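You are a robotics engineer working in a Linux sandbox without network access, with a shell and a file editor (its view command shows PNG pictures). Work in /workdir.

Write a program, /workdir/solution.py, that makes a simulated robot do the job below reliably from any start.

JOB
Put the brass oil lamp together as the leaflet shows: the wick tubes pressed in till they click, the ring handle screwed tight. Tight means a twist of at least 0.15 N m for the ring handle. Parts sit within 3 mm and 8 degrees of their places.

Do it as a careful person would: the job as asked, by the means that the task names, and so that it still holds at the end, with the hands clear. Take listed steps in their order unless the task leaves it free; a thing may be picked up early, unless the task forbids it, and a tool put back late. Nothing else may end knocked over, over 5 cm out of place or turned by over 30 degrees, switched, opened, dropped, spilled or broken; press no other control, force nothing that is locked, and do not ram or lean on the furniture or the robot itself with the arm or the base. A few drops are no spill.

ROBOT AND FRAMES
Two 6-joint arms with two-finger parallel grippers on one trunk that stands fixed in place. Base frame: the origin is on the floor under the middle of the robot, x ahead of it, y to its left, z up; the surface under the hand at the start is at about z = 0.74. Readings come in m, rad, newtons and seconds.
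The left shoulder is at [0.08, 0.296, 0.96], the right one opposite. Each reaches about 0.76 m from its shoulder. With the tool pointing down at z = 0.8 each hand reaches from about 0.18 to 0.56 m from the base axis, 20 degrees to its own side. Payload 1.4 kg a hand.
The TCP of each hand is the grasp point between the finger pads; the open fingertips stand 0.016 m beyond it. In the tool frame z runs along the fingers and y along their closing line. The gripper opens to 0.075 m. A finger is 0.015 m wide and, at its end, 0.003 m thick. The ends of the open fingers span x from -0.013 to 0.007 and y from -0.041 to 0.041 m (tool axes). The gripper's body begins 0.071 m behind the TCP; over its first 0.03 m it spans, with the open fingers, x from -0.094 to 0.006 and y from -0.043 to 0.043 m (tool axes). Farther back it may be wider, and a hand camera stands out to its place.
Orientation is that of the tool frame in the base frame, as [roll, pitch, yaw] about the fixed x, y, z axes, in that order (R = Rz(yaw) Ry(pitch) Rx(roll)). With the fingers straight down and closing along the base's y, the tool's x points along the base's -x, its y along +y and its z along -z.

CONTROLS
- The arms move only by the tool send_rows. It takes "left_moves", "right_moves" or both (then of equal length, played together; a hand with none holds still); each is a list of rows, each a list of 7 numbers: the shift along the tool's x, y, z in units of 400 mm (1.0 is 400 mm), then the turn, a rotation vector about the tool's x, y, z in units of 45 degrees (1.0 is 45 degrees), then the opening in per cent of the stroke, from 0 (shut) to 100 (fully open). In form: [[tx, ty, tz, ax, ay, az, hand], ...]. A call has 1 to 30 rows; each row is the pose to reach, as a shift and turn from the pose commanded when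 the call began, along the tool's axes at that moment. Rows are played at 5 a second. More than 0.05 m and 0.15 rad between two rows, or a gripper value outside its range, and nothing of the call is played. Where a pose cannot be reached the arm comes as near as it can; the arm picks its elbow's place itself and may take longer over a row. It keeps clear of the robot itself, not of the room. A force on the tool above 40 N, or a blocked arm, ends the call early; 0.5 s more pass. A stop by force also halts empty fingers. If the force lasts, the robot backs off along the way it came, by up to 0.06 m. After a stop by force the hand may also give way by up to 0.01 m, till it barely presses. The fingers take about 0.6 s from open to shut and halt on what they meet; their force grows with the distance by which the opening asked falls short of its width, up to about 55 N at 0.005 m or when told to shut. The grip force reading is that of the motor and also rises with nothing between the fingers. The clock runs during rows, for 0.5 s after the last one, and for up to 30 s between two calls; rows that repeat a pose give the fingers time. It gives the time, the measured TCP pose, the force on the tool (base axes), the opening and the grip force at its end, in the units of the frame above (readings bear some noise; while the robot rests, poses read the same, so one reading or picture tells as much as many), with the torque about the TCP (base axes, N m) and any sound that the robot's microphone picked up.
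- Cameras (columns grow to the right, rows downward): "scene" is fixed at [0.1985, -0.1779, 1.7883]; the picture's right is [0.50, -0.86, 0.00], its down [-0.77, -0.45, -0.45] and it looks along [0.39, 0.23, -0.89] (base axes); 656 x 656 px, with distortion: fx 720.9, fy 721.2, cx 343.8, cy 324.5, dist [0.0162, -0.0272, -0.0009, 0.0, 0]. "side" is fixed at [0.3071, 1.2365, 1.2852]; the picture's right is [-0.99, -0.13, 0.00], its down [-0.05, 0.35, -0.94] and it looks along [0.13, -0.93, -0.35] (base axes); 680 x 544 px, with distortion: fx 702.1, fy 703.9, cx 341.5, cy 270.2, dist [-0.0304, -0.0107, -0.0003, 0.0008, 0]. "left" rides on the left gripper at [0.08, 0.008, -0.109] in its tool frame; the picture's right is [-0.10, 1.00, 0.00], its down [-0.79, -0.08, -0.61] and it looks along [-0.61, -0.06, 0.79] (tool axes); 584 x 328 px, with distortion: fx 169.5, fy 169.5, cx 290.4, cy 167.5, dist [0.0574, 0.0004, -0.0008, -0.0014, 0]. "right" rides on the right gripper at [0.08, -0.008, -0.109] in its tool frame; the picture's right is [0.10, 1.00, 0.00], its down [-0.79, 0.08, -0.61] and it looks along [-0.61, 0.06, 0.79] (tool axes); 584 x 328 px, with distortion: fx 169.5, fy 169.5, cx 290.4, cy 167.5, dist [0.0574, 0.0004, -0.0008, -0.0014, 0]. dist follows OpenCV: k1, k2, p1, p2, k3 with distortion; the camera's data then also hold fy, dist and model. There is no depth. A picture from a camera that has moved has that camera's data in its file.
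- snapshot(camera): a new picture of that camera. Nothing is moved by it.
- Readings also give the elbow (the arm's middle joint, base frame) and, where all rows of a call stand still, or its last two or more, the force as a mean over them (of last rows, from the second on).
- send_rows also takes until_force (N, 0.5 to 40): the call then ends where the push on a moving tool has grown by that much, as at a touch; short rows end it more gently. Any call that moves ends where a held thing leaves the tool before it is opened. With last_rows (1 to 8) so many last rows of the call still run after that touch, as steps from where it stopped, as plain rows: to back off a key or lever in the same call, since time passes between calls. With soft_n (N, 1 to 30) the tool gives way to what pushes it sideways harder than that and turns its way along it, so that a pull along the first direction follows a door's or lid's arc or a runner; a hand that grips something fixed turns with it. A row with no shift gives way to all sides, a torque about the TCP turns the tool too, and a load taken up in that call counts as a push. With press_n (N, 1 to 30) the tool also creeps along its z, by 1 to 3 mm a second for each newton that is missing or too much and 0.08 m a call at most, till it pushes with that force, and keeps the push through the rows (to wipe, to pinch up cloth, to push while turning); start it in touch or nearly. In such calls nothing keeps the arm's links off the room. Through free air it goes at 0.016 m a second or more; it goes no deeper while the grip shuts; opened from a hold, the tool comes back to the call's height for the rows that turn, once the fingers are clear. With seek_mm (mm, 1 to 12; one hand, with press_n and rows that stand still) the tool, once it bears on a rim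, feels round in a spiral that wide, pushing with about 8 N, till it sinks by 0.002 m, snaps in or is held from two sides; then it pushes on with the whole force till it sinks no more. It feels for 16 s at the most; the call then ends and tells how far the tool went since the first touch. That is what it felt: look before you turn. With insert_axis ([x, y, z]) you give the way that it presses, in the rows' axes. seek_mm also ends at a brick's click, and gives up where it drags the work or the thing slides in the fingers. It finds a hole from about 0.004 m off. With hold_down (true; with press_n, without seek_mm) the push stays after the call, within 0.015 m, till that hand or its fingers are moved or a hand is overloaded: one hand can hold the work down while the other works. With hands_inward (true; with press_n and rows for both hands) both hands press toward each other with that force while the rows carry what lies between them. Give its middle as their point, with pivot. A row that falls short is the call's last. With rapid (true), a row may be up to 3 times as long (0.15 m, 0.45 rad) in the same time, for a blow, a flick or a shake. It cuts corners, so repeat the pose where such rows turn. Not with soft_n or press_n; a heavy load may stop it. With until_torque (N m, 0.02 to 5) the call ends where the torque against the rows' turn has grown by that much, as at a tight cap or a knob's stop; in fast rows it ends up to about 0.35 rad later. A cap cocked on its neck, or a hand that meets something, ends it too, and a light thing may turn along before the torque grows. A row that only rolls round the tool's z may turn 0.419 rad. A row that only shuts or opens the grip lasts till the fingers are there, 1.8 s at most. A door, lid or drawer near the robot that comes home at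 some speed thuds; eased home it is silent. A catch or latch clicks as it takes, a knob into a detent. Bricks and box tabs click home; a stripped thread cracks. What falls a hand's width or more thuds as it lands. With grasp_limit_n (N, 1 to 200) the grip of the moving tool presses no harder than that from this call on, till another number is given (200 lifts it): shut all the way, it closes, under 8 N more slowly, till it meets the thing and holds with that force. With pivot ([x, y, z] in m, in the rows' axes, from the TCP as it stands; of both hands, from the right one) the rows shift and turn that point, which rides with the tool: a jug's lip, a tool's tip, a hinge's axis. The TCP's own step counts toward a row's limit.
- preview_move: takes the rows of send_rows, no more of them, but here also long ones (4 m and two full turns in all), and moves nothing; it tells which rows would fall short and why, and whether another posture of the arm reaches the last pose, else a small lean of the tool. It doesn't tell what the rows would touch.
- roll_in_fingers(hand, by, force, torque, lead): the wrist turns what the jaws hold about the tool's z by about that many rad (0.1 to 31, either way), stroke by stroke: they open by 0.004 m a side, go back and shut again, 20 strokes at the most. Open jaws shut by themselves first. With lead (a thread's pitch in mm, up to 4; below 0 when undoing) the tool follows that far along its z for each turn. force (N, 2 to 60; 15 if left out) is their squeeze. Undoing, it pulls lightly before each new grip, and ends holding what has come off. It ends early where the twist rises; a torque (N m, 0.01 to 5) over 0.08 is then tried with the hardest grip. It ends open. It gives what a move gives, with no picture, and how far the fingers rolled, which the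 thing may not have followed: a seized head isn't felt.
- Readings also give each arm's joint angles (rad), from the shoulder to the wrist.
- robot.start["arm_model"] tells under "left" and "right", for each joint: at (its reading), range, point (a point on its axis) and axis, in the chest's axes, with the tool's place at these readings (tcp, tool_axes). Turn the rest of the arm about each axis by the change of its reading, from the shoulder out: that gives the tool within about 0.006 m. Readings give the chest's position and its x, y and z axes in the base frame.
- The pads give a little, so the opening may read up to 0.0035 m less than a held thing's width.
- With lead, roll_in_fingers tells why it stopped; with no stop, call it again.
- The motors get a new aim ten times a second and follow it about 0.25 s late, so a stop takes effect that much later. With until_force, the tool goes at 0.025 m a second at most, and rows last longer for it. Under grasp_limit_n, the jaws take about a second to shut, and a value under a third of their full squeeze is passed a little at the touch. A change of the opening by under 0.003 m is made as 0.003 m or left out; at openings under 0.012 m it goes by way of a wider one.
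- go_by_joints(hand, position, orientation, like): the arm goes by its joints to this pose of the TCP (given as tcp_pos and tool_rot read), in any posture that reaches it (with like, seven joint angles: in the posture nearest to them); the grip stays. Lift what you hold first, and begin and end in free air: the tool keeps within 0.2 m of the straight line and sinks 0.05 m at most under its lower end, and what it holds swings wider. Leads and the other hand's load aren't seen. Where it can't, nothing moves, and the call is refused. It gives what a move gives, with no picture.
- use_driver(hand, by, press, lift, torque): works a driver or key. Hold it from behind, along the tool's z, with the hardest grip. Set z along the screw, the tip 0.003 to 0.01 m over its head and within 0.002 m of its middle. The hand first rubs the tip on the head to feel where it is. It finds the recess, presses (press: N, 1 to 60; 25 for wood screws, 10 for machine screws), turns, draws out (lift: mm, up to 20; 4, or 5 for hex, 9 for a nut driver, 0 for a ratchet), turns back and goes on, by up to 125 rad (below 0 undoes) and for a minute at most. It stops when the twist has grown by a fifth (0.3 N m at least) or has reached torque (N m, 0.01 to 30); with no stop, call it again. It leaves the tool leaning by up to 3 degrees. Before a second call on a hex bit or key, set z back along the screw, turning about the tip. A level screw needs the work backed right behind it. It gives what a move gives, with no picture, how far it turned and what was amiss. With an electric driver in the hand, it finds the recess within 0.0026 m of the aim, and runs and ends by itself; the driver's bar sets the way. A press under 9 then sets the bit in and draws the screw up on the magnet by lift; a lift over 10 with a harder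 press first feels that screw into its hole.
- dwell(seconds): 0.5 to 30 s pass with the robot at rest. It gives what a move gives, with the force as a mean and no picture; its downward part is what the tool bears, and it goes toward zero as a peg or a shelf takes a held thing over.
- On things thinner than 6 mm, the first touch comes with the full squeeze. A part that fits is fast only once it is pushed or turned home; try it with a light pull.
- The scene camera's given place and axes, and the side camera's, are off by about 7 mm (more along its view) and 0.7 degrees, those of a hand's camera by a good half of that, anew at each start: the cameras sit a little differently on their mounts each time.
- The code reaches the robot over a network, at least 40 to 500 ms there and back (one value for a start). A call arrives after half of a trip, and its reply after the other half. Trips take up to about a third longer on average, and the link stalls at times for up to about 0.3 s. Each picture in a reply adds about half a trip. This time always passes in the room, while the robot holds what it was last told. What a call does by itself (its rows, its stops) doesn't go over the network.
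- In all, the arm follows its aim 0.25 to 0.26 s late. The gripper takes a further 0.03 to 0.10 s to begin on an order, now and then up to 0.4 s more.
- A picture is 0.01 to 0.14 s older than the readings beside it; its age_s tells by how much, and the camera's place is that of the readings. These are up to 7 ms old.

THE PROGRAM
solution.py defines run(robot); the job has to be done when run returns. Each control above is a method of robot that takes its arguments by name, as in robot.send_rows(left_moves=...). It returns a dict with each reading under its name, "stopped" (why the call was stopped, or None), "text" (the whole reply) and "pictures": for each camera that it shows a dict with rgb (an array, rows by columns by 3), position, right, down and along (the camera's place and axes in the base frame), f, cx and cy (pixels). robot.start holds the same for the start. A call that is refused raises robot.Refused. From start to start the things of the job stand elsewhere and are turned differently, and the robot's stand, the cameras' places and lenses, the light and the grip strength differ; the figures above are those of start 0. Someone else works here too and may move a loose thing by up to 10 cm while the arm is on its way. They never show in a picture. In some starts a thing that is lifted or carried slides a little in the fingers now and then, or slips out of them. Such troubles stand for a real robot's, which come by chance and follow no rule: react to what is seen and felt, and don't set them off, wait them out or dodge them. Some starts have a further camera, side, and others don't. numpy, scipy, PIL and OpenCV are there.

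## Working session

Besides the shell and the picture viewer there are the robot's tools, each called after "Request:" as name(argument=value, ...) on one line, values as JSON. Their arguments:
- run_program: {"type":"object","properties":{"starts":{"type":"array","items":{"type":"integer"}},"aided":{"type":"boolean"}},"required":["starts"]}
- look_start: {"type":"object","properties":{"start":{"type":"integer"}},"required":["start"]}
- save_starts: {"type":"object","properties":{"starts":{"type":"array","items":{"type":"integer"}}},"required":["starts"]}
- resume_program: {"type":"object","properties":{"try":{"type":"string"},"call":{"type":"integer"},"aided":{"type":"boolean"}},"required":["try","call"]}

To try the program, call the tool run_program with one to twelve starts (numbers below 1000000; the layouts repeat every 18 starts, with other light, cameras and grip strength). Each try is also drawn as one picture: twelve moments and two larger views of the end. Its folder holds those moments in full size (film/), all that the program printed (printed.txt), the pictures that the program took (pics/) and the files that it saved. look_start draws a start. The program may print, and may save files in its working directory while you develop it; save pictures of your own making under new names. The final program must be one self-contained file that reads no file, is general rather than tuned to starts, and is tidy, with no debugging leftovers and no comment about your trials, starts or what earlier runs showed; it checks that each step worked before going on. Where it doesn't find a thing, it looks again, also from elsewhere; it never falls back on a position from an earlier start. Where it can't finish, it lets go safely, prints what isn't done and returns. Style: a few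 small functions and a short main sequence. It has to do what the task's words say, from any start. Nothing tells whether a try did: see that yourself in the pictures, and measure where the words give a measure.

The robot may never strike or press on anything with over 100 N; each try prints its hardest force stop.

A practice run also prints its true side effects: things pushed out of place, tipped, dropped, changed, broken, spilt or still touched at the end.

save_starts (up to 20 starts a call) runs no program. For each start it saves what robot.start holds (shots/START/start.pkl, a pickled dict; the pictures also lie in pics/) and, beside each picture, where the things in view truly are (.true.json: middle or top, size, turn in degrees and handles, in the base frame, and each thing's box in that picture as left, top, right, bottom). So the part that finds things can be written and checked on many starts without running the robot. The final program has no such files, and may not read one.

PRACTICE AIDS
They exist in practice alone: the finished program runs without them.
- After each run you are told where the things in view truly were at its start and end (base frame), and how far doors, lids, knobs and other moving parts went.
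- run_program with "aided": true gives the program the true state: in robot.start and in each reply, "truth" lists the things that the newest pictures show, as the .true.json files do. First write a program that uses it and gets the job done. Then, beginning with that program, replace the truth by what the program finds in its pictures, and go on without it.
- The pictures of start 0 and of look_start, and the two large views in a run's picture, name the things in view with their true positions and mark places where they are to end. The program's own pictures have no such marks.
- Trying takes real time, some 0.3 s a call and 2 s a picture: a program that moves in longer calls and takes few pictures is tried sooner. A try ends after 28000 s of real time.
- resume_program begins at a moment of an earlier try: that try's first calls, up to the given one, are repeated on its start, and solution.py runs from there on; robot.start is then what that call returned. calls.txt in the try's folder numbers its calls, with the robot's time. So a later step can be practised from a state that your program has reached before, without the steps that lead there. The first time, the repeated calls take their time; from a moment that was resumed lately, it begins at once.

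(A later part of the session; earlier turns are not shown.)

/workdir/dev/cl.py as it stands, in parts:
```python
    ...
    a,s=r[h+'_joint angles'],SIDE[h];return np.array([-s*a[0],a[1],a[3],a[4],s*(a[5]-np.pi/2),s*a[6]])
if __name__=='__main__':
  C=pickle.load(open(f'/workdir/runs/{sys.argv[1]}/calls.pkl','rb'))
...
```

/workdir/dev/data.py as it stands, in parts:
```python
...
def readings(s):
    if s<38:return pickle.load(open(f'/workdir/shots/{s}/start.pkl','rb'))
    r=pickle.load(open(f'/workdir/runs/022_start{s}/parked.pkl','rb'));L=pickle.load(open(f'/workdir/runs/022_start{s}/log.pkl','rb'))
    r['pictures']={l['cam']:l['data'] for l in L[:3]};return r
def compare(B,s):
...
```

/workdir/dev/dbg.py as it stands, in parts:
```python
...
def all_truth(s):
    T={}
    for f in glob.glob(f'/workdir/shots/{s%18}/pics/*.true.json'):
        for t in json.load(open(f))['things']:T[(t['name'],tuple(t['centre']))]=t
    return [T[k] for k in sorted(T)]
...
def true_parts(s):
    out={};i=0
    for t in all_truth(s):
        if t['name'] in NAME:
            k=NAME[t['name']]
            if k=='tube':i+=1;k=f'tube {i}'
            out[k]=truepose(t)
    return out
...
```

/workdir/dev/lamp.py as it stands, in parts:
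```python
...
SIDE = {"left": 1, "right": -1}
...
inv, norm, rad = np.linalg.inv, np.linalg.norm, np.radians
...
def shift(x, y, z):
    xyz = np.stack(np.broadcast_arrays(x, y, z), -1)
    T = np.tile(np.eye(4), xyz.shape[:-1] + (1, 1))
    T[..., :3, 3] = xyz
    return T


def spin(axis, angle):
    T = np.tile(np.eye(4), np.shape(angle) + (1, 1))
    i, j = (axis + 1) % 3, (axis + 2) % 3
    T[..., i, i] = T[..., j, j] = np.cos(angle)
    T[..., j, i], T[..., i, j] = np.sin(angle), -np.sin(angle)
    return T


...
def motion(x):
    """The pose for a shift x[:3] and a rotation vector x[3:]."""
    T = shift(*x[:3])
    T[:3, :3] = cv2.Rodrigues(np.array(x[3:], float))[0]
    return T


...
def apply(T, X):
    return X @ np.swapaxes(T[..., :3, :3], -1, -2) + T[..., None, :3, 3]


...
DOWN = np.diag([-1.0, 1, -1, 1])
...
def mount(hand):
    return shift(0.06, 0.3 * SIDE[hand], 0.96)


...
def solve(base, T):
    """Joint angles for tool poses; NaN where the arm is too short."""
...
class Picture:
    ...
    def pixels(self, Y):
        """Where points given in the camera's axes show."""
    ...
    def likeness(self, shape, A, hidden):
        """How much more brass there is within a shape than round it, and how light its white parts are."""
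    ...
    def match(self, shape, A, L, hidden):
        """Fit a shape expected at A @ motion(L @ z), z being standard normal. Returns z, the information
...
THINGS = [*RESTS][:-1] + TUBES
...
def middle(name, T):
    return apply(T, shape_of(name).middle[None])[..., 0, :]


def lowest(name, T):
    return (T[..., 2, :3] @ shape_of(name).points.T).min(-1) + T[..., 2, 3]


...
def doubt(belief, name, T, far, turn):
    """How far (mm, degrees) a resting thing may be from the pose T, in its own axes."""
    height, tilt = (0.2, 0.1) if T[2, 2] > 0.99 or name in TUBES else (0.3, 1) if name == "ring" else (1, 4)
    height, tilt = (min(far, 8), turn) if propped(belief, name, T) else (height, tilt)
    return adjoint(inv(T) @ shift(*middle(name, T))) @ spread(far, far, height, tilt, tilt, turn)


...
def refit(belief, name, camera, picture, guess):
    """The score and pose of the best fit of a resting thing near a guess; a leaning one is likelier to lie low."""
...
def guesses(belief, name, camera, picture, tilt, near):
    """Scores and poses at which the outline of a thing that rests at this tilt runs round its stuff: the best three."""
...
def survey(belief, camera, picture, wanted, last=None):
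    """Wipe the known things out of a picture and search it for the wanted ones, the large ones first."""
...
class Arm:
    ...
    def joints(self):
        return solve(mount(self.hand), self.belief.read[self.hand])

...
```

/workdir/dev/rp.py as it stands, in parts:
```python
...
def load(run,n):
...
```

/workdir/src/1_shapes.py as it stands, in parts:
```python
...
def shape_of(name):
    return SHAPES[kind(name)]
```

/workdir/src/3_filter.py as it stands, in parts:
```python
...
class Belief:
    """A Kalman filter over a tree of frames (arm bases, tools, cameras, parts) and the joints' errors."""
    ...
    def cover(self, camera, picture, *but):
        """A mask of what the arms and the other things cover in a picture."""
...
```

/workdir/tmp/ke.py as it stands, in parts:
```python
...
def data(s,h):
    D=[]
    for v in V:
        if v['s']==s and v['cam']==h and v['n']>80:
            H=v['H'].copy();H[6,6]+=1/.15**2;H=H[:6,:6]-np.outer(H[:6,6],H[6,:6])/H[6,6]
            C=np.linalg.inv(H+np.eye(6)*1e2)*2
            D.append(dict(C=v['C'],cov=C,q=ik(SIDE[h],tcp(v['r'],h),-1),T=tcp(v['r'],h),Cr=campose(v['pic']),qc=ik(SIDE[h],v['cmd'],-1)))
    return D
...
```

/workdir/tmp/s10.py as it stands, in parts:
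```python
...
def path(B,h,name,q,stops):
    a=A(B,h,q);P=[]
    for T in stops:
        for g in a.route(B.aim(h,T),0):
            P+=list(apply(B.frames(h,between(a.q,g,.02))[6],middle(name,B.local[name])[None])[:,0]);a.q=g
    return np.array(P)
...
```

View /workdir/runs/040_start201/film.png

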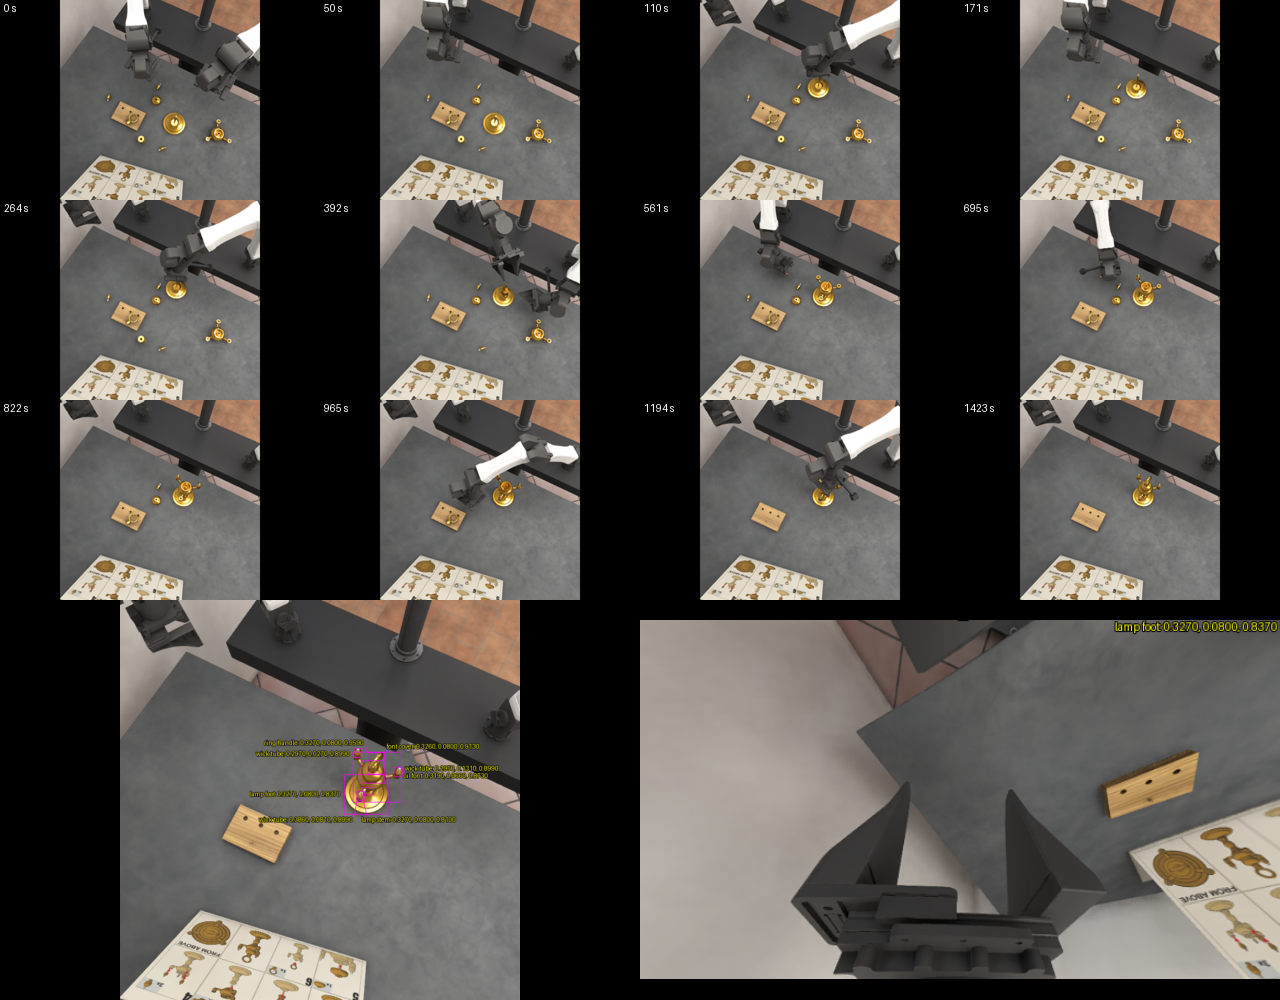

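```bash
cd /workdir
cat > tmp/d6.py <<'E'
import sys,time;sys.path.insert(0,'dev')
from data import *
def pic(run,n):
    f=glob.glob(f'/workdir/runs/{run}/pics/{n:03d}_*.json')[0];d=json.load(open(f))
    d['rgb']=cv2.imread(f[:-4]+'png')[:,:,::-1].copy();return d
run,s=sys.argv[1],int(sys.argv[1].split('start')[1]);n=int(sys.argv[2])
r=readings(38+(s-38)%18 if (s-38)%18<12 else s%18);r['pictures']['scene']=pic(run,n)
B=Belief(r);t=time.time();p=Picture(r['pictures']['scene']);raw=p.brass.copy()
for h in SIDE:B.joints[h]=np.array([SIDE[h]*1.5,0,1,0,0,0.])
survey(B,'scene',p,THINGS[:4])
print([t for t in all_truth(s) if 'ring' in t['name'] or 'board' in t['name']])
T=true_parts(s)['ring'];print(T,'lowest',lowest('ring',T))
G=guesses(B,'ring','scene',p,98,None)
for sc,g in G:
    f,U=refit(B,'ring','scene',p,g);print('%.2f'%sc,middle('ring',g),g[:3,2],'refit %.2f'%f,middle('ring',U),U[:3,2])
print('true',middle('ring',T),T[:3,2]);f,U=refit(B,'ring','scene',p,T);print(f,middle('ring',U))
hid=B.cover('scene',p,'ring')
for U in [U,T]:
  z,_,share,c=p.match(shape_of('ring'),inv(B['scene camera'])@U,doubt(B,'ring',U,4,11),hid);print(share,c,p.likeness(shape_of('ring'),inv(B['scene camera'])@U@motion(doubt(B,'ring',U,4,11)@z),hid))
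u=p.pixels(apply(inv(B['scene camera']),middle('ring',T)[None]))[0].astype(int)
c=lambda a:cv2.resize(a[u[1]-45:u[1]+45,u[0]-45:u[0]+45],None,fx=4,fy=4,interpolation=cv2.INTER_NEAREST)
g=lambda a:cv2.cvtColor(np.uint8(np.clip(a,0,1)*255),cv2.COLOR_GRAY2BGR)
cv2.imwrite('tmp/a.png',np.hstack([c(p.data['rgb'][:,:,::-1].copy()),c(g(p.colour)),c(g(p.brass))]))
E
python tmp/d6.py 040_start201 4; cat src/1_shapes.py
```

```text
[{'name': 'parts board', 'centre': [0.556, -0.121, 0.753], 'size': [0.15, 0.1, 0.026], 'yaw': -88.0, 'tilt': 0, 'foot_top_z': [0.74, 0.766], 'box': [136, 174, 213, 210]}, {'name': 'ring handle', 'centre': [0.563, -0.093, 0.766], 'size': [0.053, 0.022, 0.066], 'yaw': -106.0, 'tilt': 98, 'foot_top_z': [0.75, 0.782], 'box': [175, 188, 197, 210]}]
[[-0.2756 -0.1338 -0.9519  0.5944]
 [-0.9613  0.0384  0.273  -0.102 ]
 [ 0.      0.9903 -0.1392  0.7706]
 [ 0.      0.      0.      1.    ]] lowest 0.7579493937758323
0.34 [ 0.5616 -0.1006  0.7661] [-0.763   0.6312 -0.1392] refit 0.53 [ 0.5636 -0.0982  0.7681] [-0.9482  0.3171 -0.0187]
0.33 [ 0.4158 -0.0342  0.7481] [-0.5821 -0.8011 -0.1392] refit 0.45 [ 0.4147 -0.0332  0.7481] [-0.5681 -0.811  -0.1401]
0.17 [ 0.4916 -0.284   0.7481] [-0.9418 -0.306  -0.1392] refit 0.19 [ 0.4942 -0.2872  0.7481] [-0.9573 -0.2533 -0.1394]
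true [ 0.5632 -0.0931  0.766 ] [-0.9519  0.273  -0.1392]
0.5974578809144411 [ 0.5627 -0.0971  0.7669]
0.6984126984126984 126 0.5255771499849649
0.7480314960629921 127 0.524461873712354
# ---------------------------------------------------------------- shapes

BRASS, WHITE, DARK = range(3)


def lathe(profile, n=36):
    p = np.array(profile, float)
    p = np.vstack([p[:1]] + [np.linspace(a, b, int(abs(b[1] - a[1]) / 25) + 2)[1:] for a, b in zip(p, p[1:])])
    r, z = p.T[:, :, None] / 1000
    t = np.arange(n) * 2 * np.pi / n
    return np.stack([r * np.cos(t), r * np.sin(t), z + 0 * t], -1)


def pipe(path, radius, n=16):
    """A round bar along a path in the x-z plane."""
    x, z = np.array(path, float).T[:, :, None] / 1000
    slope = np.arctan2(np.gradient(z, axis=0), np.gradient(x, axis=0))
    t = np.arange(n) * 2 * np.pi / n
    a, b = radius / 1000 * np.cos(t), radius / 1000 * np.sin(t)
    return np.stack([x + a * np.sin(slope), b + 0 * x, z - a * np.cos(slope)], -1)


def block(T, hx, hy, hz, radius=0.0):
    """A solid for collision checks: a box with rounded upright edges, so also a cylinder."""
    return T, np.array([hx, hy, hz, radius])


def drum(radius, bottom, top, T=np.eye(4)):
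    return block(T @ shift(0, 0, (bottom + top) / 2000), 0, 0, (top - bottom) / 2000, radius / 1000)


def distance(X, T, size):
    a = abs((X - T[:3, 3]) @ T[:3, :3]) - size[:3]
    out = np.maximum(a, 0)
    side = np.hypot(out[..., 0], out[..., 1]) + np.minimum(np.maximum(a[..., 0], a[..., 1]), 0) - size[3]
    return np.hypot(np.maximum(side, 0), out[..., 2]) + np.minimum(np.maximum(side, a[..., 2]), 0)


class Shape:
    """A mesh made of stacks of rings, and the solids that enclose it."""

    def __init__(self, grids, solids=(), stuff=None):
        self.solids, self.points = solids, np.vstack([g.reshape(-1, 3) for g in grids])
        edges, faces, normals, centres, kinds, self.bands = [], [], [], [], [], []
        first_point = first_face = 0
        for g, made in zip(grids, stuff or [BRASS] * len(grids)):
            (m, n), h = g.shape[:2], np.roll(g, -1, 1)
            v, f = first_point + np.arange(m * n).reshape(m, n), first_face + np.arange(m * n - n).reshape(-1, n)
            normals.append(np.cross(h[:-1] - g[1:], h[1:] - g[:-1]).reshape(-1, 3))
            centres.append((g[1:] + g[:-1] + h[1:] + h[:-1]).reshape(-1, 3) / 4)
            edges += [np.c_[v[:-1].ravel(), v[1:].ravel()], np.c_[v[1:-1].ravel(), np.roll(v, -1, 1)[1:-1].ravel()]]
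            faces += [np.c_[f.ravel(), np.roll(f, 1, 1).ravel()], np.c_[f[:-1].ravel(), f[1:].ravel()]]
            kinds.append(np.full(len(edges[-1]) + len(edges[-2]), made))
            self.bands += [v[i:i + 2].ravel() for i in range(m - 1)]
            first_point, first_face = first_point + m * n, first_face + m * n - n
        self.edges, self.faces, self.kinds = np.vstack(edges), np.vstack(faces), np.concatenate(kinds)
        self.normals = np.vstack(normals) / (norm(np.vstack(normals), axis=1)[:, None] + 1e-15)
        self.offsets = (self.normals * np.vstack(centres)).sum(1)
        self.middle = (self.points.min(0) + self.points.max(0)) * [0, 0.5, 0.5]
        self.radius = norm(self.points - self.middle, axis=1).max()


def font_shape():
    grids = [lathe([(0, 0), (16.6, 0), (16.5, 2.6), (24.5, 10.8), (30.8, 18.9), (34.1, 27.5), (33.4, 34.5),
                    (31.1, 38.7), (24.6, 42.4), (23, 45.2), (23, 56), (0, 56)])]
    solids = [drum(34, 12, 35), drum(30, 5, 39), drum(23, 0, 56)]
    for socket in SOCKETS:
        turn = socket @ inv(SOCKETS[0])
        grids += [apply(socket, lathe([(0, -26), (3.9, -25.9), (9, -19.5), (9.4, 0), (0, 0)], 24)),
                  apply(turn, pipe([(26, 28.8), (32, 25.5), (38, 22.8), (44, 22), (50, 23.2), (56, 24.9)], 5.2))]
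        solids += [drum(9.5, -26, 0, socket), block(turn @ shift(0.045, 0, 0.024), 0.015, 0.005, 0.007)]
    return Shape(grids, solids)


def slab(T, hx, hy, hz, others=()):
    sides = np.linspace([(1, -1), (1, 1), (-1, 1), (-1, -1)], [(1, 1), (-1, 1), (-1, -1), (1, -1)], 6, False, axis=1)
    grid = [np.pad(sides.reshape(-1, 2) * [k * hx, k * hy], ((0, 0), (0, 1)), constant_values=z)
            for k, z in ((0, -hz), (1, -hz), (1, hz), (0, hz))]
    return Shape([apply(T, np.array(grid))], [block(T, hx, hy, hz), *others])


def finger_shape(width):
    grids = []
    for side in (1, -1):
        g = np.array([[(front, 0, z), (front, thick, z), (back, thick / 2, z), (back, 0, z)]
                      for z, front, back, thick in FINGER]) / 1000 + [0, width / 2, 0]
        g = np.r_[[0 * g[0] + g[0].mean(0)], g, [0 * g[0] + g[-1].mean(0)]]
        grids.append((g * [1, side, 1])[:, ::side])
    body = [[(-44 + 51 * k * x, 55 * k * y, z) for x, y in ((1, -1), (1, 1), (-1, 1), (-1, -1))]
            for k, z in ((0, -100), (1, -100), (1, -53), (0, -53))]
    return Shape(grids + [np.array(body) / 1000], stuff=[DARK] * 3)


def hand_balls(widths):
    """Spheres (x, y, z, radius) in the tool's axes that fill the camera and the gripper, at one opening or several."""
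    balls = [(x, side * (width * 500 + thick / 2), z, thick / 2)
             for (z, front, back, thick), side, width in product(FINGER, (1, -1), np.ravel(widths))
             for x in np.linspace(front - thick / 2, back + thick / 2, 4)]
    balls += [(x, y, z, 14) for x in (-5, -31, -57, -83) for y in (-36, -12, 12, 36) for z in (-68, -90)]
    balls += [(-44, 0, -120, 36), (-44, 0, -160, 38), (-5, 0, -117, 14), (20, 0, -117, 12), (42, 0, -117, 12),
              (62, 0, -117, 12), (85, 0, -115, 22)]
    return np.array(balls) / 1000


def arm_balls(frames, balls):
    """Centres and radii of spheres round the tool, the wrist and (the last twelve) the arm's two long links."""
    shoulder, elbow, wrist = (frames[k][..., None, :3, 3] for k in (1, 2, 3))
    links = [apply(frames[4], np.array([[0.035, 0, 0], [0.07, 0, 0]]))]
    links += [end + (elbow - end) * np.linspace(0, 1, 6)[:, None] for end in (wrist, shoulder)]
    return np.concatenate([apply(frames[6], balls[:, :3])] + links, -2), np.r_[balls[:, 3], [0.04] * 8, [0.05] * 6]


FINGER = [(-58, 7, -94, 24), (-46, 7, -62, 20.8), (-34, 7, -40.3, 15.9), (-20, 7, -31.5, 9.9), (-8, 7, -23.8, 6),
          (0, 7, -19, 4.7), (8, 7, -12.2, 3.2), (14, 7, -6.8, 2.1), (16, 4.2, -4.6, 1.5)]  # z, front, back, thickness
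KEEP_OUT = [block(shift(0, 0, 0.77), 0.18, 0.45, 0.1), drum(75, 800, 2000, shift(-0.05, 0, 0)),  # platform, pole
            *(block(shift(0.5, side, TABLE), 0.8, 0.3, 0.2) for side in (1, -1))]  # the table's far ends
UNSEEN = block(shift(0.6, 0, TABLE + 0.1), 0.42, 0.8, 0.1)  # where parts may be till they are found
UPPER_ARM = block(shift(0, 0, 0.1), 0, 0, 0.19, 0.055)
SOCKETS = spin(2, rad([0, 120, 240])) @ shift(0.0603, 0, 0.046)
FACE = spin(0, rad(-30)) @ shift(0, 0, 0.153)  # of the leaflet, from the middle of its front edge
HALF_STEM = [(0, 0), (15, 0), (15, 8), (10.9, 10.6), (10.3, 16), (13.4, 24.7), (15.2, 31.5)]
LOOP = [(21.2 * np.sin(t), 40.5 - 21.1 * np.cos(t)) for t in np.linspace(0, 2 * np.pi, 41)]
WICK = [lathe([(0, 27), (3.2, 27), (3.2, 36), (2, 38), (0, 38)], 16)]
SHAPES = {
    "foot": Shape([lathe([(0, 0), (57, 0), (57, 4.8), (56.6, 8.4), (47.3, 12.2), (34.6, 16.4), (21.4, 22.2),
                          (14.7, 28.4), (16.6, 31.5), (17, 34.8), (3.9, 35), (3.9, 192), (3, 194), (0, 194)], 60)],
                  [drum(57, 0, 14), drum(36, 0, 24), drum(17, 0, 35), drum(4, 0, 194)]),
    "stem": Shape([lathe(HALF_STEM + [(r, 70 - z) for r, z in HALF_STEM[::-1]])], [drum(15.5, 0, 70)]),
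    "font": font_shape(),
    "tube": Shape([lathe([(0, 0), (4.6, 0), (5.1, 10.3), (8.85, 10.3), (8.85, 22.4), (4.3, 27.7), (0, 27.7)], 24)]
                  + WICK,
                  [drum(5, 0, 38), drum(9, 11, 26)], [BRASS, WHITE]),
    "cover": Shape([lathe([(0, 0), (24.6, 0), (24.6, 8.7), (22.7, 12.7), (19.4, 15.6), (11.5, 18.8), (8.8, 21.2),
                           (8.8, 25), (0, 25)])], [drum(25, 0, 15), drum(12, 0, 25)]),
    "ring": Shape([lathe([(0, 0), (11, 0), (10.8, 14), (6, 20.4), (0, 20.4)], 24), pipe(LOOP, 3.9)],
                  [drum(11, 0, 18), drum(26, -4.5, 4.5, shift(0, 0, 0.0405) @ spin(0, np.pi / 2))]),
    "board": slab(shift(0, 0, 0.009), 0.075, 0.05, 0.009),
    "leaflet": slab(FACE, 0.21, 0.003, 0.153,
                    [block(FACE, 0.22, 0.012, 0.16), block(shift(0, 0.1, 0), 0.215, 0.1, 0.006)]),
}


def kind(name):
    return name.split()[0]


def shape_of(name):
    return SHAPES[kind(name)]
```

View /workdir/tmp/a.png

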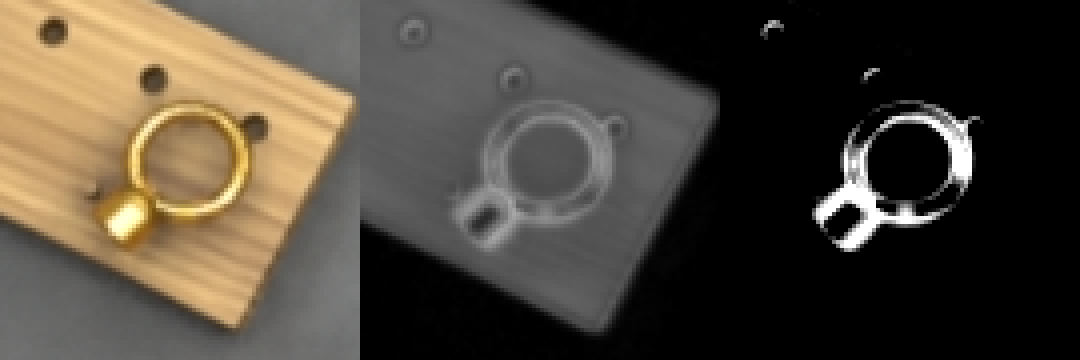

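```bash
cd /workdir; nproc; cat > tmp/d7.py <<'E'
import sys,time,os;os.environ['OMP_NUM_THREADS']=os.environ['OPENBLAS_NUM_THREADS']='1';sys.path.insert(0,'dev')
from data import *
from multiprocessing import Pool
cv2.setNumThreads(1)
def pic(f):
    d=json.load(open(f));d['rgb']=cv2.imread(f[:-4]+'png')[:,:,::-1].copy();return d
def one(run):
    s=int(run.split('start')[1]);fs=[f for f in sorted(glob.glob(run+'/pics/*_scene.json')) if '000_' not in f]
    if not fs:return s,run,None
    r=readings(s%18);r['pictures']['scene']=pic(fs[0])
    B=Belief(r);p=Picture(r['pictures']['scene'])
    for h in SIDE:B.joints[h]=np.array([SIDE[h]*1.5,0,1,0,0,0.])
    survey(B,'scene',p,THINGS)
    bad=[w for w in compare(B,s).replace('tube ','t').split() if 'MISS' in w or '!!!' in w]
    return s,run,' '.join('%.2f'%sh for n,c,sh,z in B.trace if c==1)+' '+' '.join(bad[:2])
if __name__=='__main__':
    runs=[r for k in sys.argv[1].split(',') for r in glob.glob(f'/workdir/runs/{k}_start*')]
    if len(sys.argv)>2:runs=[r for r in runs if str(int(r.split('start')[1])%18) in sys.argv[2].split(',')]
    print('            leaf foot boar font ring cove stem tubes')
    with Pool(os.cpu_count()) as P:
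        for s,run,o in sorted(P.map(one,runs),key=lambda x:(x[0]%18,x[1])):print('%2d %3d %s '%(s%18,s,run[14:17]),o)
E
time python tmp/d7.py 036,037,038,039,040
```

```text
2
            leaf foot boar font ring cove stem tubes
 0 108 037  0.39 0.82 0.88 0.89 0.89 0.97 0.94 0.92 0.90 0.91 
 0 126 039  0.51 0.87 0.86 0.88 0.91 0.87 0.90 0.82 0.84 0.78 
 1   1 036  0.46 0.86 0.92 0.85 0.77 0.94 0.93 0.81 0.82 0.78 
 1 109 037  0.41 0.89 0.90 0.82 0.84 0.96 0.94 0.95 0.92 0.94 
 1 127 039  0.40 0.95 0.89 0.75 0.80 0.95 0.93 0.93 0.92 0.85 
 2   2 036  0.34 0.97 0.72 0.82 0.91 0.96 0.95 0.94 0.92 0.82 
 2 110 037  0.50 0.83 0.88 0.85 0.92 0.98 0.92 0.88 0.88 0.83 
 2 128 039  0.46 0.89 0.94 0.86 0.90 0.00 cover:MISSING stem:MISSING
 2 200 040  0.52 0.94 0.00 0.84 0.00 board:MISSING ring:MISSING
 3 111 037  0.48 0.97 0.94 0.00 font:MISSING ring:MISSING
 3 129 039  0.45 0.96 0.94 0.80 0.00 ring:MISSING cover:MISSING
 3 201 040  0.42 0.98 0.92 0.82 0.58 0.89 0.90 0.82 0.75 0.64 
 4   4 036  0.45 0.90 0.75 0.00 font:MISSING ring:MISSING
 4 112 038  0.44 0.84 0.78 0.00 font:MISSING ring:MISSING
 4 130 039  0.49 0.95 0.80 0.81 0.83 0.97 0.91 0.92 0.91 0.90 
 4 202 040  0.46 0.95 0.86 0.84 0.77 0.93 0.70 0.87 0.83 0.80 
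 5   5 036  0.55 0.82 0.84 0.87 0.81 0.96 0.90 0.87 0.79 0.77 
 5 113 038  0.48 0.88 0.85 0.78 0.76 0.93 0.91 0.89 0.76 0.75 
 5 131 039  0.53 0.86 0.73 0.77 0.78 0.94 0.89 0.91 0.79 0.81 
 5 203 040  0.41 0.90 0.77 0.84 0.85 0.90 0.96 0.95 0.89 0.77 
 6   6 036  0.49 0.83 0.76 0.84 0.79 0.88 0.85 0.84 0.76 0.77 
 6 114 038  0.42 0.96 0.95 0.90 0.79 0.95 0.00 stem:MISSING t1:MISSING
 6 204 040  0.60 0.89 0.79 0.80 0.81 0.97 0.73 0.91 0.85 0.84 
 7   7 036  0.50 0.88 0.92 0.87 0.79 0.98 0.92 0.91 0.85 0.82 
 7 115 038  0.45 0.93 0.87 0.85 0.75 0.99 0.93 0.90 0.78 0.81 
 7 205 040  0.53 0.91 0.67 0.84 0.70 0.98 0.94 0.96 0.90 0.83 
 8   8 036  0.43 0.84 0.86 0.89 0.80 0.91 0.87 0.87 0.88 0.89 
 8 116 038  0.51 0.86 0.73 0.84 0.78 0.93 0.94 0.80 0.79 0.81 
 8 206 040  0.49 0.97 0.79 0.83 0.79 0.94 0.95 0.86 0.75 0.77 
 9   9 036  0.49 0.83 0.96 0.83 0.94 0.96 0.95 0.90 0.76 0.66 
 9 117 038  0.36 0.85 0.75 0.86 0.91 0.94 0.57 0.90 0.76 0.00 t3:MISSING
 9 207 040  0.49 0.87 0.92 0.00 font:MISSING ring:MISSING
10 100 037  0.48 0.97 0.00 0.84 0.95 0.95 0.91 0.87 0.81 0.74 board:MISSING
10 118 038  0.44 0.91 0.00 0.85 0.92 0.95 0.92 0.88 0.88 0.80 board:MISSING
10 118 039  0.42 0.90 0.00 0.85 0.92 0.95 0.93 0.86 0.85 0.82 board:MISSING
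10 208 040  0.43 0.96 0.00 0.80 0.89 0.89 0.96 0.87 0.83 0.76 board:MISSING
11 101 037  0.46 0.80 0.83 0.86 0.76 0.90 0.97 0.93 0.95 0.87 
11 101 038  0.56 0.80 0.83 0.86 0.74 0.90 0.95 0.93 0.91 0.83 
11 119 038  0.50 0.98 0.89 0.00 font:MISSING ring:MISSING
11 209 040  0.41 0.98 0.84 0.83 0.78 0.95 0.79 0.92 0.86 0.77 
12 102 037  0.56 0.92 0.70 0.83 0.78 0.86 0.66 0.83 0.86 0.77 
12 120 038  0.34 0.92 0.71 0.81 0.80 0.87 0.69 0.90 0.89 0.87 
12 210 040  0.50 0.95 0.74 0.76 0.80 0.87 0.96 0.89 0.77 0.70 
13 103 037  0.54 0.98 0.88 0.83 0.87 0.97 0.66 0.83 0.82 0.83 
13 103 038  0.58 0.97 0.89 0.81 0.86 0.96 0.00 stem:MISSING t1:MISSING
13 121 038  0.36 0.88 0.87 0.80 0.83 0.93 0.00 stem:MISSING t1:MISSING
13 211 040  0.51 0.99 0.87 0.86 0.92 0.96 0.95 0.88 0.86 0.81 
14 104 037  0.47 0.99 0.00 0.85 0.00 board:MISSING ring:MISSING
14 122 039  0.44 0.86 0.86 0.88 0.00 ring:MISSING cover:MISSING
15 105 037  0.55 0.94 0.00 0.76 0.82 0.00 board:MISSING cover:MISSING
15 123 039  0.57 0.97 0.76 0.85 0.74 0.00 cover:MISSING stem:MISSING
16  16 036  0.45 0.91 0.95 0.88 0.92 0.97 0.87 0.96 0.90 0.87 
16 106 037  0.49 0.88 0.92 0.81 0.96 0.97 0.89 0.88 0.84 0.79 
16 124 039  0.47 0.97 0.87 0.80 0.96 0.95 0.90 0.83 0.85 0.76 
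17 107 037  0.50 0.93 0.86 0.87 0.89 0.98 0.94 0.98 0.92 0.90 
17 107 039  0.45 0.95 0.85 0.88 0.88 0.98 0.94 0.98 0.95 0.90 
17 125 039  0.53 0.96 0.93 0.87 0.80 0.94 0.70 0.94 0.89 0.77 
real	1m41.187s
user	2m54.281s
sys	0m2.062s
```

```bash
cd /workdir; cat src/5_arm.py; cat > tmp/m1.py <<'E'
import sys,glob,cv2,numpy as np
ims=[]
for k in sys.argv[1:]:
    f=[f for f in sorted(glob.glob(f'/workdir/runs/{k[:3]}_start{k[4:]}/pics/*_scene.png')) if '000_' not in f][0]
    im=cv2.resize(cv2.imread(f),(400,400),interpolation=cv2.INTER_AREA);cv2.putText(im,k+' '+f[-13:-10],(5,20),0,.7,(0,255,255),2);ims.append(im)
ims+=[0*ims[0]]*(-len(ims)%4)
cv2.imwrite('tmp/a.png',np.vstack([np.hstack(ims[i:i+4]) for i in range(0,len(ims),4)]))
E
python tmp/m1.py 039_128 040_200 037_111 036_4 038_114 038_117 040_207 040_208 038_119 038_121 039_122 039_123
```

```text
# ---------------------------------------------------------------- moving and looking

def raised(T, height):
    return shift(0, 0, height) @ T


def between(q0, q1, step):
    return np.linspace(q0, q1, int(abs(q1 - q0).max() / step) + 2)[1:]


def shortened(stops, clear):
    """The stops of a way without those that can be left out."""
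    way, k = [stops[0]], 0
    while k < len(stops) - 1:
        k = next((j for j in range(len(stops) - 1, k + 1, -1) if clear(stops[k], stops[j])), k + 1)
        way.append(stops[k])
    return way


def peril(points):
    """How bad a fall from there would be: worse from higher up, near the table's edge and far from the arms."""
    x, y, z = np.moveaxis(points, -1, 0)
    astray = np.maximum(0.4 - x, np.hypot(x, abs(y) - 0.3) - 0.54)
    return np.maximum(z - TABLE, 0.07) * (1 + 12 * np.maximum(astray, 0))


def safer(stops, clear, place):
    """A way bent by trial so that a load, which is at place(posture), keeps low and over the middle of the table."""
    stops = np.vstack([stops[0], *(between(a, b, 0.3) for a, b in zip(stops, stops[1:]))])
    for k in np.tile(np.arange(1, len(stops) - 1), 25):
        (before, now, after), (straighten, scatter) = stops[k - 1:k + 2], RNG.random((2, 60, 1)) ** 2
        trials = now + straighten * ((before + after) / 2 - now) + 0.15 * scatter * RNG.normal(size=(60, 6))
        ways = np.r_[np.linspace(before, trials, 3, False), np.linspace(trials, after, 4)]
        points, turns = place(ways), norm(np.diff(ways, axis=0), axis=2)
        cost = (norm(np.diff(points, axis=0), axis=2) + 0.03 * turns) * peril((points[1:] + points[:-1]) / 2)
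        q = trials[(cost + 0.03 * turns ** 2).sum(0).argmin()]
        if leeway(q) > 0.05 and clear(before, q) and clear(q, after):
            stops[k] = q
    return stops


class Arm:
    STIFFNESS = np.array([80, 80, 80, 10, 10, 10])  # N m for each radian that a joint trails its command
    SLACK = np.array([5, 13, 7, 7, 7, 7]) / 1000  # how far friction lets each joint trail its command

    def __init__(self, robot, belief, hand):
        self.robot, self.belief, self.hand, self.reply = robot, belief, hand, robot.start
        self.sent, self.opening = belief.read[hand], 0.075
        self.trim, self.pull = np.zeros((2, 6))  # added to the joints' commands: as learnt, and against friction
        self.held_width, self.taken_from = 0.0, None

    @property
    def joints(self):
        return solve(mount(self.hand), self.belief.read[self.hand])

    @property
    def pose(self):
        return self.belief[self.hand]

    def call(self, control, **arguments):
        self.reply = getattr(self.robot, control)(**arguments)
        for hand in SIDE:
            self.belief.follow(hand, self.reply)
        self.belief.clicks += "snap" in self.reply["text"] or "click" in self.reply["text"]
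        name = self.belief.held(self.hand)
        if name and self.belief.width[self.hand] < 0.6 * self.held_width:
            self.belief.lose(name)
            self.belief.load[self.hand] = 0.0, np.zeros(3)
            self.relax()
            raise Trouble(f"the {name} slipped out of the hand")
        return self.reply

    def look(self, camera=None):
        """Take a picture in. Returns for each thing whether it is where it was thought to be."""
        camera = camera or self.hand
        self.picture = Picture(self.robot.snapshot(camera=camera)["pictures"][camera])
        return self.belief.take_in(camera, self.picture)

    def command(self, postures):
        """The joint commands that hold these postures under the present load."""
        postures = np.array(postures)
        return postures - weight_torques(postures, self.belief.load[self.hand])[1] / self.STIFFNESS

    def goto(self, q):
        """Set the command outright."""
        T = chain(mount(self.hand), q)[6]
        try:
            done = not self.call("go_by_joints", hand=self.hand, position=T[:3, 3].tolist(),
                                 orientation=Rotation.from_matrix(T[:3, :3]).as_euler("xyz").tolist())["stopped"]
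        except self.robot.Refused:
            done = False
        self.sent = T if done else self.belief.read[self.hand]
        return done

    def relax(self):
        """Command the posture that the arm has, so that it pushes on nothing."""
        self.goto(self.command(self.joints))

    def play(self, poses, **options):
        """Send the tool through poses as the motors count them. Returns False if it was stopped."""
        for first in range(0, len(poses), 30):
            rows = [[*(gap(self.sent, T) / np.repeat([0.4, np.pi / 4], 3)).tolist(), self.opening / 0.075 * 100]
                    for T in poses[first:first + 30]]
            reply = self.call("send_rows", **{self.hand + "_moves": rows}, **options)
            if reply["stopped"] or "out of reach" in reply["text"]:
                self.relax()
                return False
            self.sent = poses[first:first + 30][-1]
        return True

    def follow(self, postures, step=0.04):
        """Go through postures in straight lines of the joints, at most `step` metres to a row."""
        way, heavy = [solve(mount(self.hand), self.sent)], self.belief.load[self.hand][0] > 0.7
        for q in self.command(postures):
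            fine = chain(mount(self.hand), np.linspace(way[-1], q, 9))[6]
            moves = norm([gap(A, B).reshape(2, 3) for A, B in zip(fine, fine[1:])], axis=2) * [1, 1 / 3]
            way += list(np.linspace(way[-1], q, int(8 * moves.max() / (0.06 if heavy else step)) + 2)[1:])
        if heavy:  # rows count the sag under a heavy load as a blocked arm
            return all(self.goto(q) for q in way[1:])
        return self.play(chain(mount(self.hand), np.array(way[1:]))[6])

    def grip(self, opening):
        self.opening = opening
        self.play([self.sent] * 3)
        return self.belief.width[self.hand]

    def route(self, goal, detour):
        """Postures on a clear way to the goal: ways grow at random from both ends till two of them meet."""
        belief, ends, name = self.belief, np.array([self.joints, goal]), self.belief.held(self.hand)
        room = max(belief.width[self.hand], self.opening), belief.solids()
        gaps = belief.clearance(self.hand, ends, *room, load=True)

        def toward(a, b):
            way = between(a, b, 0.03)
            need = np.minimum((gaps - 0.002 + 0.04 * norm(way[:, None] - ends, axis=2)).min(1), 0.025)
            return np.vstack([a, way])[np.cumprod(belief.clearance(self.hand, way, *room, load=True) > need).sum()]

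        def clear(a, b):
            return (toward(a, b) == b).all()

        def place(q):
            return apply(belief.frames(self.hand, q)[6] @ belief.local[name], ANCHOR)[..., 0, :]

        trees = [[[ends[0]]], [[goal]]]
        for tries in range(detour, 500 if gaps[1] > -0.004 else 0):
            q = trees[tries % 2][RNG.integers(len(trees[tries % 2]))][-1]
            if tries:
                q = np.clip(q + RNG.normal(size=6) * RNG.uniform(0.05, 0.2 + tries / 400), LOWEST + 0.1, HIGHEST - 0.1)
            for tree in trees[::-1 if tries % 2 else 1]:
                path, target = min(tree, key=lambda path: norm(path[-1] - q)), q
                q = toward(path[-1], target)
                tree.append(path + [q])
            if (q == target).all():
                stops = trees[0][-1] + trees[1][-1][::-1]
                stops = stops if detour else shortened(stops, clear)
                return np.repeat((safer(stops, clear, place) if name and not detour else stops)[1:], 2, 0)
        raise Trouble(f"no clear way for the {self.hand} arm")

    def travel(self, goal):
        self.trim, self.pull = np.zeros((2, 6))
        if leeway(goal) < 0 or not any(self.follow(self.route(goal, detour)) for detour in (0, 2, 2)):
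            raise Trouble(f"the {self.hand} arm does not get where it should")

    def go_over(self, T, height):
        self.travel(self.belief.aim(self.hand, raised(T, height)))

    def park(self):
        side = SIDE[self.hand]
        goal = solve(mount(self.hand), shift(0.24, 0.44 * side, 1) @ spin(2, 0.5 * side) @ DOWN)
        if abs(goal - self.joints).max() > 0.1:
            self.travel(goal)

    def column(self, T, top, bottom=0.0, braking=1):
        """Postures for an upright line over a pose; with braking, the steps get shorter."""
        left = np.linspace(1, 0, int(braking * abs(top - bottom) / 0.012) + 2) ** braking
        q = self.belief.aim(self.hand, raised(T, bottom + (top - bottom) * left))
        if leeway(q).min() < 0:
            raise Trouble(f"the {self.hand} arm does not reach")
        return q

    def approach(self, T, height, tolerance, point=np.zeros(3), early=0.0):
        """Come down on a pose from that height, again and again till `point` of the tool is near enough;
        the fingertips may meet the table by `early` too soon. Each joint starts from beyond its slack,
        so that it ends the same way each time."""
        for attempt in range(4):
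            way = self.column(T, height, braking=2.5)
            self.pull = np.where(way[-1] > way[0], 1, -1) * self.SLACK
            lead = np.sign(self.pull) * np.clip(3 * self.SLACK - abs(way[-1] - way[0]), 0, 1)
            back = [*way[-4::-3], way[0]] if self.pose[2, 3] < T[2, 3] + height - 0.008 else []
            way = np.array([*back, *[way[0] - lead] * 2, *way + self.pull])
            if not self.follow(way + self.trim):
                raise Trouble("the hand met something")
            miss = (apply(self.pose, point[None]) - apply(T, point[None]))[0]
            print("   miss", (miss * 1000).round(1), (self.trim * 1000).round(0), file=open("pics.txt", "a"))#DEV
            if miss[2] > 0.015:
                raise Trouble("the hand came down on something")
            excused = np.clip(miss[2], 0, early)
            gain = 0.5 if self.trim.any() else 0.9
            self.trim += gain * (self.belief.aim(self.hand, raised(T, excused)) - self.joints)
            if norm(miss[:2]) < tolerance * (1 + attempt / 4) and abs(miss[2] - excused) < max(tolerance, 0.002):
                break

    def slide(self, T, step=0.01):
        """Move the tool along an upright line to T."""
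        way = self.column(T, self.pose[2, 3] - T[2, 3])
        self.pull = np.clip(self.pull + 2 * (way[-1] - way[0]), -self.SLACK, self.SLACK)
        return self.follow(way[1:] + self.trim + self.pull, step)

    def rise(self, height):
        """Go straight up by that much, or as far as the arm reaches."""
        heights = np.arange(0, height + 0.001, 0.005)
        within = np.cumprod(leeway(self.belief.aim(self.hand, raised(self.pose, heights))) > 0.01).sum()
        if within > 1:
            self.slide(raised(self.pose, heights[within - 1]), 0.02)

    def roll(self, angle, step, **options):
        """Turn the last joint alone."""
        q = solve(mount(self.hand), self.sent)
        return self.play(chain(mount(self.hand), between(q, q + angle * np.eye(6)[5], step))[6], **options)
```

View /workdir/tmp/a.png

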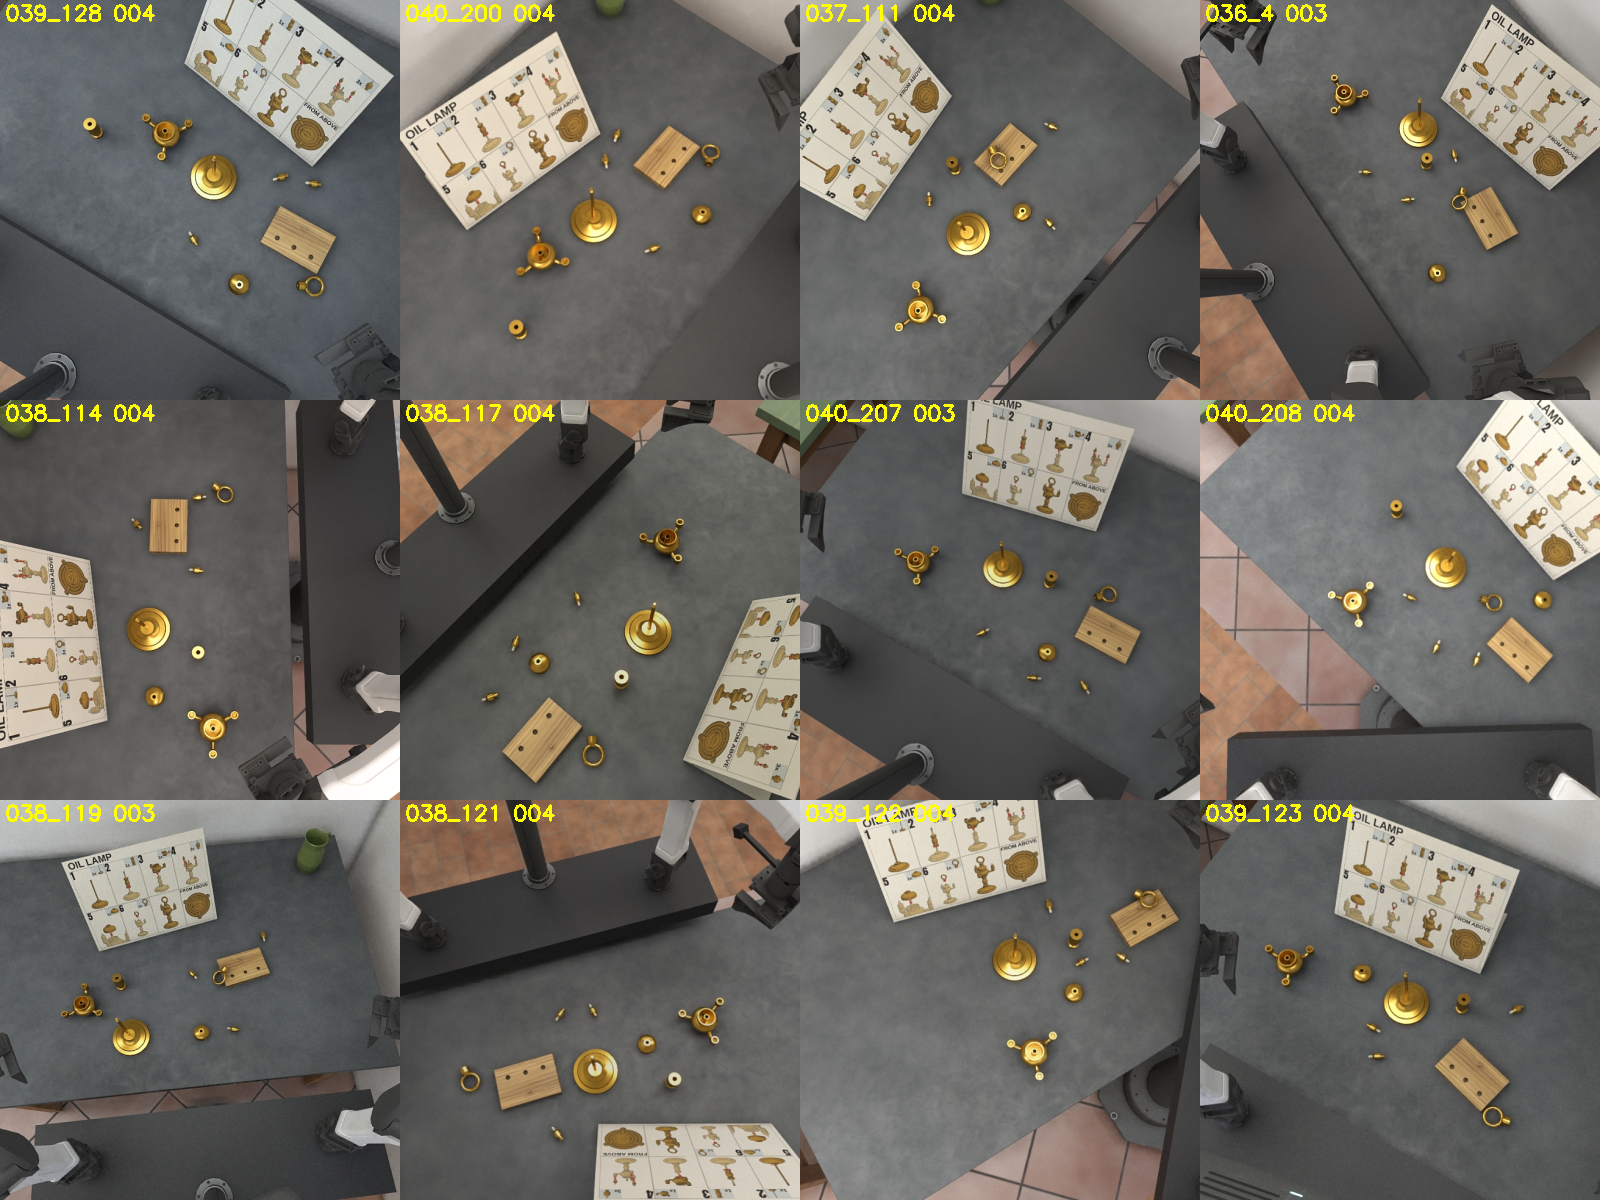

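```bash
cd /workdir; python - <<'E'
import re
for f in ['tmp/d5.py','tmp/d6.py','tmp/d7.py']:
    s=open(f).read()
    s=s.replace("B.joints[h]=np.array([SIDE[h]*1.5,0,1,0,0,0.])","B.read[h]=shift(0.24,0.44*SIDE[h],1)@spin(2,0.5*SIDE[h])@DOWN;B.joints[h]=solve(mount(h),B.read[h])")
    open(f,'w').write(s)
E
time python tmp/d7.py 036,037,038,039,040 | tee tmp/d7_base.txt | awk '/MISS|!!!/ || / 0\.[56][0-9] .* 0\.[56]/ || NR==1'
```

```text
            leaf foot boar font ring cove stem tubes
 3 201 040  0.48 0.98 0.93 0.82 0.57 0.90 0.90 0.79 0.76 0.64 
12 102 037  0.56 0.93 0.70 0.82 0.79 0.84 0.67 0.85 0.78 0.75 
13 103 037  0.57 0.97 0.89 0.82 0.86 0.96 0.65 0.88 0.82 0.81 
13 103 038  0.56 0.97 0.88 0.83 0.86 0.96 0.00 stem:MISSING t1:MISSING
13 121 038  0.27 0.89 0.87 0.81 0.85 0.93 0.00 stem:MISSING t1:MISSING
17 125 039  0.53 0.96 0.93 0.86 0.81 0.93 0.69 0.94 0.88 0.73 
real	1m47.892s
user	3m9.040s
sys	0m1.930s
```

```bash
cd /workdir; cat tmp/d7_base.txt | awk '{ if (NR==1 || $8<0.75 || $10<0.8 || $6<0.7 || $13<0.7) print }'
```

```text
            leaf foot boar font ring cove stem tubes
 1   1 036  0.49 0.86 0.91 0.85 0.74 0.94 0.93 0.87 0.84 0.81 
 3 111 037  0.48 0.97 0.94 0.86 0.73 0.97 0.95 0.84 0.81 0.74 
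 3 129 039  0.47 0.96 0.94 0.79 0.57 0.94 0.91 0.76 0.76 0.72 
 3 201 040  0.48 0.98 0.93 0.82 0.57 0.90 0.90 0.79 0.76 0.64 
 4 202 040  0.49 0.95 0.86 0.84 0.76 0.95 0.68 0.86 0.82 0.77 
 6 204 040  0.51 0.90 0.79 0.84 0.80 0.97 0.73 0.91 0.90 0.81 
 7 205 040  0.41 0.91 0.67 0.84 0.83 0.99 0.91 0.91 0.86 0.86 
 9   9 036  0.46 0.85 0.95 0.83 0.95 0.96 0.93 0.88 0.76 0.68 
 9 117 038  0.31 0.84 0.74 0.86 0.89 0.96 0.60 0.89 0.86 0.82 
11 101 037  0.52 0.80 0.83 0.87 0.74 0.91 0.97 0.95 0.93 0.88 
11 101 038  0.51 0.79 0.83 0.86 0.74 0.90 0.97 0.93 0.95 0.84 
11 119 038  0.53 0.97 0.89 0.86 0.72 0.92 0.92 0.94 0.89 0.88 
11 209 040  0.43 0.98 0.85 0.83 0.78 0.95 0.79 0.86 0.85 0.74 
12 102 037  0.56 0.93 0.70 0.82 0.79 0.84 0.67 0.85 0.78 0.75 
12 120 038  0.44 0.92 0.71 0.84 0.81 0.91 0.69 0.88 0.87 0.85 
13 103 037  0.57 0.97 0.89 0.82 0.86 0.96 0.65 0.88 0.82 0.81 
13 103 038  0.56 0.97 0.88 0.83 0.86 0.96 0.00 stem:MISSING t1:MISSING
13 121 038  0.27 0.89 0.87 0.81 0.85 0.93 0.00 stem:MISSING t1:MISSING
15 123 039  0.59 0.97 0.82 0.86 0.74 0.92 0.91 0.89 0.81 0.76 
17 125 039  0.53 0.96 0.93 0.86 0.81 0.93 0.69 0.94 0.88 0.73 
```

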